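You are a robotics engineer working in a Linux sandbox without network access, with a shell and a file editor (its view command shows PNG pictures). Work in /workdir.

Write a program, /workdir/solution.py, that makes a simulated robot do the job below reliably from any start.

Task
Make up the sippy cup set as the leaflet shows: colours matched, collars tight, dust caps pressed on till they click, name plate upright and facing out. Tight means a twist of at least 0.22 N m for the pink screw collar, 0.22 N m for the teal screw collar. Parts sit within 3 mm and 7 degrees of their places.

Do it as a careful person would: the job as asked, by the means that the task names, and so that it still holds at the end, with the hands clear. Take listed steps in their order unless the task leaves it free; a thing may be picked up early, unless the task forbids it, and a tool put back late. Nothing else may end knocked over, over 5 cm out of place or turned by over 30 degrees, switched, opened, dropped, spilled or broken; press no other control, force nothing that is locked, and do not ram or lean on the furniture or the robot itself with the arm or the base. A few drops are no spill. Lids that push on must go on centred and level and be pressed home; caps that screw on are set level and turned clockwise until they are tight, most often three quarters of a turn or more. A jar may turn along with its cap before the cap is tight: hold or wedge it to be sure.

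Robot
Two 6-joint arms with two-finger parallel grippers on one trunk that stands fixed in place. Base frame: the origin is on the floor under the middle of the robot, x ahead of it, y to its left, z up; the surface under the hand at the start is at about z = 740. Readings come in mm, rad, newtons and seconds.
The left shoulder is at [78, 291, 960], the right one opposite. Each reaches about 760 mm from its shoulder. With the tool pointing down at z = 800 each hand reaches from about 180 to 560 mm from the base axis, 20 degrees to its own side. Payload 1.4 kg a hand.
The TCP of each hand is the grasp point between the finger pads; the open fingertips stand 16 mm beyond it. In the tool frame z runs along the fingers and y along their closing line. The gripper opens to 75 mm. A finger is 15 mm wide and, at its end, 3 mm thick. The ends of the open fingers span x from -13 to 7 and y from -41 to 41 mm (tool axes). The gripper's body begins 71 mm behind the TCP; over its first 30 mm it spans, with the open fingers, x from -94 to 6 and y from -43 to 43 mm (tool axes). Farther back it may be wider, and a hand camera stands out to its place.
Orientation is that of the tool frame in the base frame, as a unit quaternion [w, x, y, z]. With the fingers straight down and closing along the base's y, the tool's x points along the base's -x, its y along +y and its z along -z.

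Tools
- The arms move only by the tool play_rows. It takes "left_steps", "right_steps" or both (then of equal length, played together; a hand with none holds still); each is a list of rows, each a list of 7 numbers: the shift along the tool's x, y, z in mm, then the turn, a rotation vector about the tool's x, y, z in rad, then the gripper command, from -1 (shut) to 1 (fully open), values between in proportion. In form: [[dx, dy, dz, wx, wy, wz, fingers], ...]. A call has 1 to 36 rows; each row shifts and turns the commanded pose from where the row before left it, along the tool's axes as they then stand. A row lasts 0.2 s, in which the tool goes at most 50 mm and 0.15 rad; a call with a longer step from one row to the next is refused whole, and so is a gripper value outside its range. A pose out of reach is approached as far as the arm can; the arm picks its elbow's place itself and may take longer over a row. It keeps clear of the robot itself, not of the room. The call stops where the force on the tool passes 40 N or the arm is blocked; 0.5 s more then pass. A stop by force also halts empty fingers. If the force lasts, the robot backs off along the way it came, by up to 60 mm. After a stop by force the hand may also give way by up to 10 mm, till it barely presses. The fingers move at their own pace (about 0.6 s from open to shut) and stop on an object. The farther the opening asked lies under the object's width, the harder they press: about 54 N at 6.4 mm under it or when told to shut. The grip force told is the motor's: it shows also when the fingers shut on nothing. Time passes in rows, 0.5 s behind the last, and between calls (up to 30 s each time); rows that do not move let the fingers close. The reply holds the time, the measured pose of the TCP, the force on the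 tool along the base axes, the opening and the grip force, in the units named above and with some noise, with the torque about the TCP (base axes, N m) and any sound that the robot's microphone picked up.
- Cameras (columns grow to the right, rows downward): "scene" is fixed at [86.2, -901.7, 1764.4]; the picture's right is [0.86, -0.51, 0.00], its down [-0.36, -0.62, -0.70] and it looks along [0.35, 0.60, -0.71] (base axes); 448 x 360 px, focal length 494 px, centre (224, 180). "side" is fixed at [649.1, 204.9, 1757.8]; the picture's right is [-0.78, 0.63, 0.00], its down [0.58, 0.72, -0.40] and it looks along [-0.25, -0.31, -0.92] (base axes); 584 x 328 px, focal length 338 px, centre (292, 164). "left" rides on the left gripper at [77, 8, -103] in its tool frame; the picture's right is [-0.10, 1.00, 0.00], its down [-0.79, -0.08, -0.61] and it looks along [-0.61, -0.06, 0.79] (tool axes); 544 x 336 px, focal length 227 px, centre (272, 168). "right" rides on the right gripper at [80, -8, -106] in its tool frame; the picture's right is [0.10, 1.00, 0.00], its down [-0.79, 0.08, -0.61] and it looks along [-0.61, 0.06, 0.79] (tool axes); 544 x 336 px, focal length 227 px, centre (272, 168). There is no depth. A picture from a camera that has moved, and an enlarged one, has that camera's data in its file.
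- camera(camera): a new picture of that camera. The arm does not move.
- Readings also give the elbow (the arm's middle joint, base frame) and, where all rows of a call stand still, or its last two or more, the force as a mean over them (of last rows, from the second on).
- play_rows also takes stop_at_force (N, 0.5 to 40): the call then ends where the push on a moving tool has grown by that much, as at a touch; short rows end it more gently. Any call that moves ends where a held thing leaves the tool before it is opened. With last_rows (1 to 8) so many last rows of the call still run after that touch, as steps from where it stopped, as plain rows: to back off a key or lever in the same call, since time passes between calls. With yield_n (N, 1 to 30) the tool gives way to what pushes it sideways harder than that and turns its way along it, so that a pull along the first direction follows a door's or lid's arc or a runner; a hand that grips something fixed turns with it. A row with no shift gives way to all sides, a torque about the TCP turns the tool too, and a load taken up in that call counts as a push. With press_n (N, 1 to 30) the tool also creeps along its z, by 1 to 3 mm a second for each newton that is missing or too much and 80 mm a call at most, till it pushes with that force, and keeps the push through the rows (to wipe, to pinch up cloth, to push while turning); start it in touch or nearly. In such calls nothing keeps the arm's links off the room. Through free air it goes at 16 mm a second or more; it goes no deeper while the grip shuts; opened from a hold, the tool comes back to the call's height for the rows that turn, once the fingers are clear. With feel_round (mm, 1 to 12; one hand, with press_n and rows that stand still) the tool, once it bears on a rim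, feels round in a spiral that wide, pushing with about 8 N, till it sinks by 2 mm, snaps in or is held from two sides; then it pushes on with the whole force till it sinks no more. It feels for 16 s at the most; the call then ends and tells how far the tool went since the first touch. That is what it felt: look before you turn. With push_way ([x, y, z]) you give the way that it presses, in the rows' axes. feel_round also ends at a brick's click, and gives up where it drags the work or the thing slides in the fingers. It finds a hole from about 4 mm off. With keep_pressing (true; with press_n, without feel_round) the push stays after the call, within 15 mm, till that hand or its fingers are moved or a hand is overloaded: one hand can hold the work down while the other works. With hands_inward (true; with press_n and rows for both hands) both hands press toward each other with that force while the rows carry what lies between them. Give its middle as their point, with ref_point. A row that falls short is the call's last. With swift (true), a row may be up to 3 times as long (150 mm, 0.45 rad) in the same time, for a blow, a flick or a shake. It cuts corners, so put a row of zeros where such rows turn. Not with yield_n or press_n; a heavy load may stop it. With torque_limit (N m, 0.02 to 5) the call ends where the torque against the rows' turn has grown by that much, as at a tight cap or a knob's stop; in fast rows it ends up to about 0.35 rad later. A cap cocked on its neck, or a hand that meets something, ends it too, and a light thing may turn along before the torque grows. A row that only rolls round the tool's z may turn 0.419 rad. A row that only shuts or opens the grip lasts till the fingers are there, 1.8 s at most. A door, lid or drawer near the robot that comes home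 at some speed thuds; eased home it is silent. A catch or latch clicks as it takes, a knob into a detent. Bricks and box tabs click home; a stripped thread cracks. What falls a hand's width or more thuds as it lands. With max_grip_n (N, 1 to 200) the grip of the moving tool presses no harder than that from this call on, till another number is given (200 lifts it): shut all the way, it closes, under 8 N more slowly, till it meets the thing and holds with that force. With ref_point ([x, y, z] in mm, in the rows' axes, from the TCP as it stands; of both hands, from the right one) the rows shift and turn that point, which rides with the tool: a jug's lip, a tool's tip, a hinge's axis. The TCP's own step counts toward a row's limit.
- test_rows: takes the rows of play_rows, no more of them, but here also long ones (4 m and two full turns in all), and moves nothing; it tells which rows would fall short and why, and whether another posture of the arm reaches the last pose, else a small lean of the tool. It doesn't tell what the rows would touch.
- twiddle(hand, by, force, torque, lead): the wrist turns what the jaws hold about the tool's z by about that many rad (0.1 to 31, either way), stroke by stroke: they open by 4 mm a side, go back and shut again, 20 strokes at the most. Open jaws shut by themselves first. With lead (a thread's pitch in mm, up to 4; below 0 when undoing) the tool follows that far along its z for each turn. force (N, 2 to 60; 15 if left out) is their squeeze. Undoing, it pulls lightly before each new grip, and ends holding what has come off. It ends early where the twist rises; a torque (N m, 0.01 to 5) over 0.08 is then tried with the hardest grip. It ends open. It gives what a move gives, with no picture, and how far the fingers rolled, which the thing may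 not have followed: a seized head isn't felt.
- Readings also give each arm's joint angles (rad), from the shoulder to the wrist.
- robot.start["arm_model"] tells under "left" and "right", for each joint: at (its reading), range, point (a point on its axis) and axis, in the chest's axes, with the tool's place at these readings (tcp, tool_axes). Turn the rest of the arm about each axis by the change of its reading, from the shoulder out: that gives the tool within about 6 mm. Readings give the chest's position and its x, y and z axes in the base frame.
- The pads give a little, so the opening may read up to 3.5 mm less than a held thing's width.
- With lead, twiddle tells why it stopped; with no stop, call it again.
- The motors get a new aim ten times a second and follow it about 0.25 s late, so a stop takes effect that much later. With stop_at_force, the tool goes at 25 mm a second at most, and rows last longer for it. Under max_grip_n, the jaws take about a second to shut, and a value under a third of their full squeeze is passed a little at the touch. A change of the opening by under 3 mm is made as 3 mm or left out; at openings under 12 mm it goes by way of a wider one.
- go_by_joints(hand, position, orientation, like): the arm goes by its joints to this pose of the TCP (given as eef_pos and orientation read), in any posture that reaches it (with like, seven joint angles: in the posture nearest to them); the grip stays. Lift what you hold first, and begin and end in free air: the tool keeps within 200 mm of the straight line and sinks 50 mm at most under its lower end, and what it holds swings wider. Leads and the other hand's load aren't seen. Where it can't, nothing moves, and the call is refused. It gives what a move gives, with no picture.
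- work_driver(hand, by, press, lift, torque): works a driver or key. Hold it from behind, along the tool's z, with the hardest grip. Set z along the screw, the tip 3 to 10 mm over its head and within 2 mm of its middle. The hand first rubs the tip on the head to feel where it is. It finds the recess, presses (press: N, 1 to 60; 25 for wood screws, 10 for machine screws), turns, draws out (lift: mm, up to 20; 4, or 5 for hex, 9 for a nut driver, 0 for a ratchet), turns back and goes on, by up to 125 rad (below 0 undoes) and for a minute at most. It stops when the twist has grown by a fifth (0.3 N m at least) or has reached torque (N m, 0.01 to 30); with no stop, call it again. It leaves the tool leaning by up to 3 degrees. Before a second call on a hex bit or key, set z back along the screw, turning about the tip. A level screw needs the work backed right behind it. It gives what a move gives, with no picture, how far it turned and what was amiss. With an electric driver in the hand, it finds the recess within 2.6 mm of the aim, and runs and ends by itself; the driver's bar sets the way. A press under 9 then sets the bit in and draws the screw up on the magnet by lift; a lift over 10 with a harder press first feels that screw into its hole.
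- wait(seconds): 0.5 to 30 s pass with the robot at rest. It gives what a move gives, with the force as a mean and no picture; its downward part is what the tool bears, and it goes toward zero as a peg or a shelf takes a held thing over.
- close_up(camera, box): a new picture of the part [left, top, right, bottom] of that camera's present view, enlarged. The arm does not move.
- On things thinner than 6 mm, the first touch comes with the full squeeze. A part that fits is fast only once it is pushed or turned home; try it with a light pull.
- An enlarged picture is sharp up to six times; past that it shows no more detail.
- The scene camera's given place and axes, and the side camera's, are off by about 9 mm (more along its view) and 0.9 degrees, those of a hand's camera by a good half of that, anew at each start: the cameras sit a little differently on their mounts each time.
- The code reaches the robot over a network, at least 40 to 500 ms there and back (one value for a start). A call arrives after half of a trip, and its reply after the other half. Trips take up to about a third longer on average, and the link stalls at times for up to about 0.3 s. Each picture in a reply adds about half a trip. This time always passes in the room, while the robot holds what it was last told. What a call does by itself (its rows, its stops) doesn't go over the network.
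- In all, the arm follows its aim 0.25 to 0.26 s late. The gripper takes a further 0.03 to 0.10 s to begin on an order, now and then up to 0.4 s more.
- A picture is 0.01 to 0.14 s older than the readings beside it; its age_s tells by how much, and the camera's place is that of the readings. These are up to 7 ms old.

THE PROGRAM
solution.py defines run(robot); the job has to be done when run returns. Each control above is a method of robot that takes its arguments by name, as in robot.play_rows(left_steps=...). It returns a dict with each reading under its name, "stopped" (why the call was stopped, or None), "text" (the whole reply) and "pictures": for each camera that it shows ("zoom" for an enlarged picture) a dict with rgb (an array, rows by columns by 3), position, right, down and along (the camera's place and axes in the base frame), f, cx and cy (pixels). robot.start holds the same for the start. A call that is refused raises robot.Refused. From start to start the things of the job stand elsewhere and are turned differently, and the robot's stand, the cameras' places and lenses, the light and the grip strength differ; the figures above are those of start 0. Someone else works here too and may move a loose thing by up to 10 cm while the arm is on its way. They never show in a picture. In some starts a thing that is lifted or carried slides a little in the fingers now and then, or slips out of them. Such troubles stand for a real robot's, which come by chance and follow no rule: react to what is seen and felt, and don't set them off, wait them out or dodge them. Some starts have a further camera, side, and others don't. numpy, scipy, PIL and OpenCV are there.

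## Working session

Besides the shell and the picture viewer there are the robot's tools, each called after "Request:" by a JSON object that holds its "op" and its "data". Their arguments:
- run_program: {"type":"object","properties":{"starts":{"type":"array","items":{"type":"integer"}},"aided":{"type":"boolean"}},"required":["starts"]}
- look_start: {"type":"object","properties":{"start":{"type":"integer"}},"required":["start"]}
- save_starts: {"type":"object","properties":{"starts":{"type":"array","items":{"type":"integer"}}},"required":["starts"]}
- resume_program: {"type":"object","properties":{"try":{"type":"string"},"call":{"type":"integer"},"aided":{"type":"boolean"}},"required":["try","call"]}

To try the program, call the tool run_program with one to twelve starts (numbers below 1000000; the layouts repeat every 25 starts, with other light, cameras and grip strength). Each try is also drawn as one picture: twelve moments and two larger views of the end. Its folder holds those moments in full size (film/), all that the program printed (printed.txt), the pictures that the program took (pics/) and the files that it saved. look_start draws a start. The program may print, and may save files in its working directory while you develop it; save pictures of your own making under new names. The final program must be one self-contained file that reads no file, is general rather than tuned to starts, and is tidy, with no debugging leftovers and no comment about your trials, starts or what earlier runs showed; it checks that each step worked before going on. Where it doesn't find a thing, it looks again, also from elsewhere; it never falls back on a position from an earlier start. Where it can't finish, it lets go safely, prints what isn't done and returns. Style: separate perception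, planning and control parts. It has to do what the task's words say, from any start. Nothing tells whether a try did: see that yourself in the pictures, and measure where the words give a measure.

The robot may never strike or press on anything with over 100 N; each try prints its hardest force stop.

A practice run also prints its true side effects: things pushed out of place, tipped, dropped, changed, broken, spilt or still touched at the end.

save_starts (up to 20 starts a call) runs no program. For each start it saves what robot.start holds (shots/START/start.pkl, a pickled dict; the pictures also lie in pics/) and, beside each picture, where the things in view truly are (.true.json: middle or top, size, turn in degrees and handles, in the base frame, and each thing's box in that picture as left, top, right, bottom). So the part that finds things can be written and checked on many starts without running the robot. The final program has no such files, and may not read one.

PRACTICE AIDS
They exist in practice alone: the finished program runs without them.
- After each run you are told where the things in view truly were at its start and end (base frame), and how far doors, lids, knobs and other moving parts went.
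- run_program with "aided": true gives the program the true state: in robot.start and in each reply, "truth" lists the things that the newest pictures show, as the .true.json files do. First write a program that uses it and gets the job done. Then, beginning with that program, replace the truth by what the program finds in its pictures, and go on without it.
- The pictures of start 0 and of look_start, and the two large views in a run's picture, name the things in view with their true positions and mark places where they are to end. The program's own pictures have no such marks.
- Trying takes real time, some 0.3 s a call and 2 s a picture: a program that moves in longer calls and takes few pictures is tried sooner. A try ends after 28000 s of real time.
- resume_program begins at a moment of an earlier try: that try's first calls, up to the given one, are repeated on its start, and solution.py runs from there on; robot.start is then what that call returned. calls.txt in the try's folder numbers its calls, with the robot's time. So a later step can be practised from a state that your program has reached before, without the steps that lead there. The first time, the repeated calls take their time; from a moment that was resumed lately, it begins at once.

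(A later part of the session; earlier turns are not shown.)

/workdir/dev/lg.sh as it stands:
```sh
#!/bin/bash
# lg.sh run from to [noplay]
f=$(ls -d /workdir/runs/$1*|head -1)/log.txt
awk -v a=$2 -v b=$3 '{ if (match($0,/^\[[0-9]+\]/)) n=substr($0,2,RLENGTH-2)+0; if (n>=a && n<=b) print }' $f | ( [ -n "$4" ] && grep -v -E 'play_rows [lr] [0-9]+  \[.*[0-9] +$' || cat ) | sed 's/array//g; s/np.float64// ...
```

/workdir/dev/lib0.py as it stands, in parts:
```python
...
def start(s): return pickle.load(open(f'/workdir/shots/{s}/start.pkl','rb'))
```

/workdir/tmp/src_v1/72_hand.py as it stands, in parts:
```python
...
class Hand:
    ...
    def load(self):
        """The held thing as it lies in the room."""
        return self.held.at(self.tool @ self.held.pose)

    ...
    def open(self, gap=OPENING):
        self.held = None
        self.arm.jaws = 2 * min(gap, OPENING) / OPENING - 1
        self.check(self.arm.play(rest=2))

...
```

```bash
cd /workdir && W=190 dev/lg.sh 017_start0 487 670 | grep -E '\] (S|sweep|height|seen)' | awk '{print}' | sed 's/None//' | tail -48
```

```text
[589] S 2 20 25  F [-2.5 -3.5 22.1] mz 0.06 miss [-0 -1.4 1.7 -0.5 0.3 0.1] lag 0.6 [498.0 -384.0 874.0] 35.0 0 [498.0 -384.0 816.0] -130.0 0 -95.0
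[590] S 2 30 25  F [-7 0.3 23.4] mz 0.05 miss [-0.3 -1.1 2.7 -0.6 0.1 -0.3] lag 0.2 [499.0 -384.0 874.0] 25.0 0 [499.0 -384.0 816.0] -130.0 0 -95.0
[591] S 2 40 25  F [-5.9 -1.1 25 ] mz 0.09 miss [-0.9 -0.8 2.8 -0.4 0 -0.5] lag -0.2 [500.0 -384.0 874.0] 15.0 1 [499.0 -384.0 816.0] -130.0 1 -95.0
[592] S 2 50 25  F [-7.1 -0.1 26.5] mz 0.09 miss [-1 -1 2.8 -0.3 -0.1 -0.3] lag -0.4 [500.0 -384.0 874.0] 5.0 1 [500.0 -384.0 816.0] -130.0 1 -95.0
[593] S 2 60 25  F [-7.6 0.7 25.5] mz 0.12 miss [-0.8 -1.4 2.4 0 0.2 -0.1] lag -0.5 [501.0 -384.0 874.0] -5.0 1 [500.0 -384.0 816.0] -130.0 1 -95.0
[594] S 2 70 25  F [-8 1.8 25.8] mz 0.10 miss [-0.6 -0.3 2 0.3 0.3 -0.1] lag -0.5 [501.0 -384.0 874.0] -15.0 1 [500.0 -384.0 816.0] -130.0 1 -95.0
[595] S 2 80 25  F [-9.9 2.7 23.7] mz 0.12 miss [-1.2 0.4 1.8 0.4 0 -0 ] lag -0.5 [502.0 -385.0 874.0] -25.0 1 [501.0 -385.0 816.0] -130.0 1 -91.0
[596] S 2 90 25  F [-8.1 3.4 24.4] mz 0.07 miss [-1.3 0.8 1.9 0.6 0.2 -0.2] lag -0.7 [502.0 -385.0 874.0] -35.0 1 [501.0 -385.0 816.0] -130.0 1 -91.0
[597] S 2 100 25  F [-9.5 5 22.4] mz 0.09 miss [-1.5 1.4 1.8 0.4 0.3 -0.4] lag -1.0 [502.0 -386.0 873.0] -44.0 1 [501.0 -385.0 816.0] -130.0 2 -91.0
[598] S 2 110 25  F [-7.9 4.4 22.8] mz 0.10 miss [-1.1 0.6 2.2 0.8 0.3 -0 ] lag -0.9 [502.0 -386.0 873.0] -55.0 1 [501.0 -385.0 816.0] -130.0 1 -98.0
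[599] S 2 120 25  F [-6.6 4.3 20.8] mz 0.11 miss [-0.9 1.8 1.9 0.5 0.3 -0.2] lag -1.1 [502.0 -387.0 873.0] -65.0 1 [501.0 -386.0 816.0] -130.0 1 -103.0
[600] S 2 130 25  F [-2.9 4.2 21.8] mz 0.10 miss [-0.7 1.9 2.3 0.7 0.3 0 ] lag -1.0 [501.0 -387.0 873.0] -75.0 1 [501.0 -386.0 816.0] -130.0 1 -103.0
[601] S 2 140 25  F [-5.8 5.3 23.3] mz 0.08 miss [-1 2.2 2.7 0.5 -0 0.2] lag -0.9 [501.0 -388.0 873.0] -85.0 2 [501.0 -387.0 816.0] -129.0 2 -103.0
[602] S 2 150 25  F [-4.3 3.9 22.3] mz 0.05 miss [-0.6 2.1 2.8 0.7 -0.2 0.3] lag -0.6 [501.0 -388.0 873.0] -95.0 1 [500.0 -387.0 816.0] -129.0 1 -102.0
[605] height 0.3218159495125974
[608] seen height 2.5578207278065292 [500.0 -386.0 872.0] -95.0 0 [500.0 -386.0 816.0] -129.0 0
[615] S 3 10 25  F [-0.6 -4.4 20.3] mz 0.08 miss [0.6 -1.5 3.7 -0.6 0 0.2] lag 0.8 [500.0 -385.0 872.0] -106.0 0 [500.0 -385.0 816.0] -129.0 0 -102.0
[616] S 3 20 25  F [-2.7 -3.9 20.7] mz 0.09 miss [0.1 -1.5 4.6 -0.6 0.1 0 ] lag 0.7 [500.0 -385.0 872.0] -115.0 0 [500.0 -385.0 816.0] -129.0 0 -102.0
[617] S 3 30 25  F [-4.6 -3.2 26 ] mz 0.04 miss [-0.1 -2.5 5.7 -0.3 0 -0.3] lag 0.5 [501.0 -384.0 872.0] -125.0 1 [501.0 -385.0 816.0] -129.0 1 -102.0
[618] S 3 40 25  F [-6.8 -1.4 26 ] mz 0.06 miss [-0.2 -1.2 6.1 -0.5 0.1 -0.3] lag 0.2 [502.0 -385.0 872.0] -135.0 0 [501.0 -385.0 816.0] -129.0 0 -102.0
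[619] S 3 50 25  F [-7.4 -0.6 26.5] mz 0.08 miss [-0.7 -1.6 5.6 -0.2 -0.1 -0.6] lag -0.2 [502.0 -384.0 872.0] -145.0 1 [502.0 -385.0 816.0] -129.0 1 -102.0
[620] S 3 60 25  F [-7.8 0.9 25.3] mz 0.15 miss [-0.7 -1.3 5.4 -0.1 0 -0.7] lag -0.7 [503.0 -385.0 872.0] -154.0 1 [502.0 -385.0 816.0] -129.0 1 -102.0
[621] S 3 70 25  F [-8.9 1.5 25.8] mz 0.10 miss [-0.3 -0.5 5.7 0.1 0.1 0.1] lag -0.4 [503.0 -385.0 872.0] -165.0 1 [502.0 -385.0 816.0] -129.0 1 -101.0
[622] S 3 80 25  F [-8 3.4 25.8] mz 0.11 miss [-0.8 0.3 5.4 0.4 0.3 -0.3] lag -0.8 [504.0 -385.0 872.0] -174.0 1 [503.0 -385.0 816.0] -128.0 1 -101.0
[623] S 3 90 25  F [-11 2.7 24 ] mz 0.11 miss [-2 0.7 5.4 0.6 0.4 -0.2] lag -0.9 [505.0 -386.0 872.0] 176.0 2 [503.0 -386.0 817.0] -128.0 2 -101.0
[624] S 3 100 25  F [-7.1 3.6 26.1] mz 0.39 miss [-2.6 0.3 5 1 0.2 -1.6] lag -2.4 [506.0 -386.0 872.0] 167.0 2 [504.0 -385.0 817.0] -132.0 2 -105.0
[625] S 3 110 25  F [-4.5 3.1 22.5] mz 0.26 miss [-2.4 1.9 4.1 0.4 0.5 -0.2] lag -2.1 [506.0 -388.0 872.0] 156.0 2 [504.0 -386.0 817.0] -143.0 2 -115.0
[626] S 3 120 25  F [-6.6 3.5 20.7] mz 0.35 miss [-2.5 1.9 4.2 0.9 0.2 -0.1] lag -2.2 [506.0 -388.0 872.0] 146.0 2 [504.0 -386.0 817.0] -153.0 2 -125.0
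[627] S 3 130 25  F [-5.4 4.3 21.2] mz 0.26 miss [-1.6 2.5 4.6 0.7 0.5 0.2] lag -1.9 [505.0 -389.0 872.0] 135.0 2 [503.0 -387.0 817.0] -164.0 2 -132.0
[628] S 3 140 25  F [-1.9 3.8 22 ] mz 0.28 miss [-1 2.7 4.9 0.9 0.4 0 ] lag -2.0 [504.0 -390.0 872.0] 125.0 2 [503.0 -387.0 817.0] -173.0 2 -141.0
[629] S 3 150 25  F [-3.9 4.2 19.4] mz 0.20 miss [-0.2 2.8 4.6 0.6 0.5 0.2] lag -1.8 [503.0 -390.0 872.0] 115.0 3 [503.0 -388.0 817.0] 176.0 3 -152.0
[632] height -1.1648242115419407
[635] seen height 1.504015930603373 [502.0 -385.0 871.0] 114.0 0 [502.0 -385.0 816.0] 176.0 0
[643] S 4 10 25  F [-1.3 -3.9 20.3] mz 0.17 miss [0.3 -0.7 2.7 -0.3 0.4 0.2] lag 0.1 [503.0 -386.0 871.0] 104.0 0 [503.0 -386.0 816.0] 165.0 0 -164.0
[644] S 4 20 25  F [-4.3 -4.3 23.9] mz 0.28 miss [0.4 -0.9 4 -0.4 0.2 -0.5] lag -0.4 [502.0 -385.0 871.0] 95.0 0 [502.0 -385.0 816.0] 156.0 0 -173.0
[645] S 4 30 25  F [-8.5 -2.6 25 ] mz 0.45 miss [0.4 -1.9 4.8 -0 0.1 -0.5] lag -0.8 [503.0 -384.0 871.0] 85.0 0 [503.0 -384.0 816.0] 147.0 0 174.0
[646] S 4 40 25  F [-7 -1.7 25 ] mz 0.37 miss [0.3 -0.8 4.2 0.1 0 -0.7] lag -1.3 [503.0 -385.0 872.0] 75.0 1 [503.0 -385.0 816.0] 137.0 1 166.0
[647] S 4 50 33  F [-7.1 -1 27.3] mz 0.34 miss [0.3 -0.8 6.7 -0.1 -0.5 -0.5] lag -1.6 [504.0 -385.0 872.0] 65.0 1 [503.0 -385.0 816.0] 127.0 1 162.0
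[648] S 4 60 33  F [-10.8 -0.3 29.1] mz 0.55 miss [1.3 -1.1 8.4 -0.1 -0.3 -1 ] lag -2.4 [504.0 -385.0 871.0] 56.0 0 [503.0 -385.0 816.0] 118.0 0 153.0
[649] S 4 70 33  F [-12.3 1.9 30.7] mz 0.44 miss [0.4 -0.4 8.5 -0.1 -0.3 -0.4] lag -2.5 [505.0 -385.0 872.0] 45.0 1 [504.0 -385.0 816.0] 107.0 1 142.0
[650] S 4 80 12  F [-8.7 0.8 26.6] mz 0.43 miss [-0.2 0.1 5.1 0.4 0.1 -0.2] lag -2.6 [506.0 -385.0 872.0] 35.0 1 [504.0 -385.0 816.0] 97.0 1 133.0
[651] S 4 90 12  F [-7.7 1.5 21 ] mz 0.31 miss [-1.5 1 2.4 0.5 -0.2 0.6] lag -2.0 [507.0 -386.0 872.0] 25.0 2 [505.0 -386.0 817.0] 87.0 2 122.0
[652] S 4 100 12  F [-9.2 2.6 14.6] mz 0.31 miss [-1.6 1 1.6 0.5 0.2 -0.1] lag -2.2 [507.0 -387.0 872.0] 15.0 2 [505.0 -386.0 817.0] 77.0 2 113.0
[653] S 4 110 12  F [-7.5 2.4 14.5] mz 0.26 miss [-1.2 1.6 1.6 0.3 0.1 0.3] lag -2.0 [506.0 -388.0 872.0] 5.0 2 [505.0 -386.0 817.0] 67.0 2 102.0
[654] S 4 120 12  F [-7.3 2.2 13.6] mz 0.29 miss [-1.8 1.5 1.3 0.3 0 0.3] lag -1.7 [507.0 -388.0 872.0] -5.0 2 [505.0 -386.0 817.0] 57.0 2 92.0
[657] height 1.1349305002677283
[660] seen height 1.6666835402060087 [504.0 -385.0 871.0] -5.0 0 [504.0 -385.0 816.0] 57.0 0
[663] STATE collar
```

```bash
cd /workdir && W=210 dev/lg.sh 020_start0 26 90 noplay | grep -v TOUCH | head -40; grep -h -o "heard.*" runs/0{18,19,20}*/log.txt | sort | uniq -c; python3 -c "
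import pickle;s=pickle.load(open('runs/015_start0/start.pkl','rb'));print([k for k in s])"
```

```text
[27] wait r 0 {'seconds': 0.5} [305.3 -69.9 978.3] F [4.2 2.6 0.6] M [-0.04 -0.02 0.02] gap 75.0 0.0 
[27] > take 'right' 'plate' 0 180 15 0 [364.7 -380.1 749 ] 0
[28] > travel 'right' [364.7 -395.6 845 ]
[32] look r plate 0.67 dtool [6.9 4.7 0.6 -0.1 0.4 0.1] dtarget [0.3 -0.1 -0 0 0.2 0.2] [365 -380.2 749 ] held None
[37] look r plate 0.57 dtool [0.2 0.1 -0.6 -0 0.1 -0.1] dtarget [-0 -0.2 -0 0 0.2 0 ] [365 -380.4 749 ] held None
[41] r 3 {'max_grip_n': 25} [367.4 -387.1 796 ] F [-0.8 0.5 -0.1] M [-0.01 -0.02 0.0] gap 2.4 26.5 
[44] look r None 0.00 dtool [0.1 0 -0.1 -0 -0 0 ] dtarget None None held 0.51 [0.1 0.1 -0  0.3 0.1 -0.2]
[44] > travel 'right' [445.7 -312  834 ]
[46] > line_up 24 1.5
[48] look r stand 0.67 dtool [0.4 1.1 -0.1 -0.1 0.2 0.2] dtarget [0.3 -0.5 0.1 0.1 0.2 0 ] [486 -310.7 749.3] held 0.56 [-1  0.1 0.2 0  -0.4 0.3]
[51] look r stand 0.67 dtool [-0.1 0.4 -0.3 0 -0.1 -0 ] dtarget [-0 -0.1 0 0 0.2 -0 ] [485.9 -310.8 749.4] held 0.52 [-0.2 0  0.3 0  0  0 ]
[54] look r stand 0.68 dtool [0.1 -0.1 0.2 -0.1 0 0 ] dtarget [-0.1 -0.1 0 0 0.1 0 ] [485.8 -310.9 749.4] held 0.55 [1.8 -0.3 0.5 0.4 0.8 -0.5]
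[57] look r stand 0.67 dtool [0.1 0 0.3 -0 0.1 -0 ] dtarget [-0 -0 0 0 0.1 -0 ] [485.8 -310.9 749.4] held 0.59 [-0.2 -0.1 2.1 -5.5 -20.2 1.7]
[60] > lower 15 'miss' [-0.9 -0.2 -9.1 0.2 0  0.1]
[63] > line_up 15 0.8
[65] look r stand 0.65 dtool [0.3 -0.2 -1.2 0.3 0.2 0.1] dtarget [-0 0.3 0.1 0 0.2 -0 ] [485.8 -310.7 749.5] held 0.47 [0.1 0.2 -0.1 0.2 1.4 0.3]
[70] look r stand 0.62 dtool [-0.3 -0.9 -0.1 -0.2 0.2 -0.1] dtarget [0 0.1 0.1 -0 0.1 -0 ] [485.8 -310.6 749.6] held 0.62 [-5.4 -0.8 -2.1 0.6 -10.1 0.8]
[79] look r stand 0.63 dtool [-0.2 0.8 0 0.3 -0.2 0.2] dtarget [-0.4 0.2 0 -0 0 0 ] [485.4 -310.4 749.7] held 0.51 [0.2 1  1.4 -0.6 3.5 0.1]
[86] look r stand 0.62 dtool [0.3 -0.1 -0.7 -0.1 0.1 -0 ] dtarget [0.2 -0.1 0.1 0 0.1 0.1] [485.6 -310.4 749.7] held 0.3 [-0.1 -0  0  -0.1 0.3 -0.1]
[86] T [443.0 -309.0 801.0] -90.0 24 [485.0 -315.0 762.0] -90.0 0
[86] > lower 13 'miss' [-0.2 -0  -0.6 0.5 -0.1 0.1]
[87] H 13 load [0.3 -0.3 13.2 -0 -0.2 0.1] F [3.9 2.2 -1.5] [443.0 -308.0 801.0] -90.0 23
[87] > lower 11 'miss' [-0.3 0.3 -2.2 0  0.2 -0.1]
[88] H 11 load [0.4 -0.1 12.2 0.2 0.1 0 ] F [0.8 0.5 1 ] [444.0 -308.0 800.0] -90.0 23
[88] > lower 9 'miss' [-0.4 0.1 -3.2 -0.2 -0.1 -0 ]
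[89] H 9 load [0.1 0.9 11.6 0.2 0.1 0.1] F [-4 -1.2 3.3] [444.0 -308.0 800.0] -90.0 23
[89] > lower 6 'miss' [-0.1 -0.9 -5.6 -0.2 -0.1 -0.1]
      1 heard: snap
['stopped', 'text', 'clock', 'left_eef_pos', 'left_orientation', 'left_contact_force', 'left_moment', 'left_finger_gap', 'left_grip_force', 'left_joint angles', 'left_elbow', 'right_eef_pos', 'right_orientation', 'right_contact_force', 'right_moment', 'right_finger_gap', 'right_grip_force', 'right_joint angles', 'right_elbow', 'chest position', 'chest axes', 'pictures', 'arm_model']
```

```bash
cd /workdir && python3 - <<'EOF'
import json,glob
for n in range(25):
    T=json.load(open(glob.glob(f'shots/{n}/pics/*scene.true.json')[0])) if glob.glob(f'shots/{n}/pics/*scene.true.json') else None
    if T is None: print(n,glob.glob(f'shots/{n}/*'),glob.glob(f'shots/{n}/pics/*')[:6]);break
    T=T if isinstance(T,list) else T.get('things',T)
    g=lambda s:[(t['centre'],t['yaw'],t.get('tilt')) for t in T if s in t['name']]
    print(n,'stand',g('stand'),'plate',g('plate'))
EOF
cat dev/lib0.py dev/S.py
```

```text
0 stand [([486.0, -315.0, 762.0], -90.0, 0)] plate [([365.0, -385.0, 772.0], -90.0, 0)]
1 stand [([536.0, -265.0, 762.0], -90.0, 0)] plate [([415.0, -335.0, 772.0], -90.0, 0)]
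2 stand [([536.0, -215.0, 762.0], -90.0, 0)] plate [([415.0, -285.0, 772.0], -90.0, 0)]
3 stand [([536.0, -165.0, 762.0], -90.0, 0)] plate [([415.0, -235.0, 772.0], -90.0, 0)]
4 stand [([542.0, -325.0, 762.0], -90.0, 0)] plate [([421.0, -394.0, 772.0], -90.0, 0)]
5 stand [([536.0, -165.0, 762.0], -90.0, 0)] plate [([415.0, -235.0, 772.0], -90.0, 0)]
6 stand [([536.0, -215.0, 762.0], -90.0, 0)] plate [([415.0, -285.0, 772.0], -90.0, 0)]
7 stand [([486.0, -315.0, 762.0], -90.0, 0)] plate [([365.0, -385.0, 772.0], -90.0, 0)]
8 stand [([477.0, -361.0, 762.0], 91.0, 0)] plate [([315.0, -435.0, 772.0], -90.0, 0)]
9 stand [([536.0, -265.0, 762.0], -90.0, 0)] plate [([415.0, -335.0, 772.0], -90.0, 0)]
10 stand [([486.0, -315.0, 762.0], -90.0, 0)] plate [([365.0, -385.0, 772.0], -90.0, 0)]
11 stand [([536.0, -365.0, 762.0], -90.0, 0)] plate [([415.0, -435.0, 772.0], -90.0, 0)]
12 stand [([536.0, -365.0, 762.0], -90.0, 0)] plate [([415.0, -435.0, 772.0], -90.0, 0)]
13 stand [([486.0, -315.0, 762.0], -90.0, 0)] plate [([365.0, -385.0, 772.0], -90.0, 0)]
14 stand [([536.0, -265.0, 762.0], -90.0, 0)] plate [([415.0, -335.0, 772.0], -90.0, 0)]
15 stand [([436.0, -365.0, 762.0], -90.0, 0)] plate [([315.0, -435.0, 772.0], -90.0, 0)]
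16 stand [([536.0, -365.0, 762.0], -90.0, 0)] plate [([415.0, -435.0, 772.0], -90.0, 0)]
17 stand [([536.0, -365.0, 762.0], -90.0, 0)] plate [([415.0, -435.0, 772.0], -90.0, 0)]
18 stand [([486.0, -415.0, 762.0], -90.0, 0)] plate [([365.0, -485.0, 772.0], -90.0, 0)]
19 stand [([536.0, -215.0, 762.0], -90.0, 0)] plate [([415.0, -285.0, 772.0], -90.0, 0)]
20 stand [([536.0, -265.0, 762.0], -90.0, 0)] plate [([415.0, -335.0, 772.0], -90.0, 0)]
21 stand [([536.0, -165.0, 762.0], -90.0, 0)] plate [([415.0, -235.0, 772.0], -90.0, 0)]
22 stand [([486.0, -365.0, 762.0], -90.0, 0)] plate [([365.0, -435.0, 772.0], -90.0, 0)]
23 stand [([486.0, -415.0, 762.0], -90.0, 0)] plate [([365.0, -485.0, 772.0], -90.0, 0)]
24 stand [([536.0, -215.0, 762.0], -90.0, 0)] plate [([415.0, -285.0, 772.0], -90.0, 0)]
import json,pickle,glob,numpy as np,cv2
def truth(s):
    T={}
    for f in glob.glob(f'/workdir/shots/{s}/pics/*.true.json'):
        for t in json.load(open(f))['things']:
            T[(t['name'],tuple(t.get('centre',t.get('top',()))))]=t
    return sorted(T.values(),key=lambda t:t['name'])
def start(s): return pickle.load(open(f'/workdir/shots/{s}/start.pkl','rb'))
# loads all src modules into this namespace (for offline work)
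import glob as _g
for _f in sorted(_g.glob('/workdir/src/*.py')): exec(compile(open(_f).read(),_f,'exec'))
import pickle,time,sys,json,os
np.set_printoptions(precision=2,suppress=True,linewidth=200)
```

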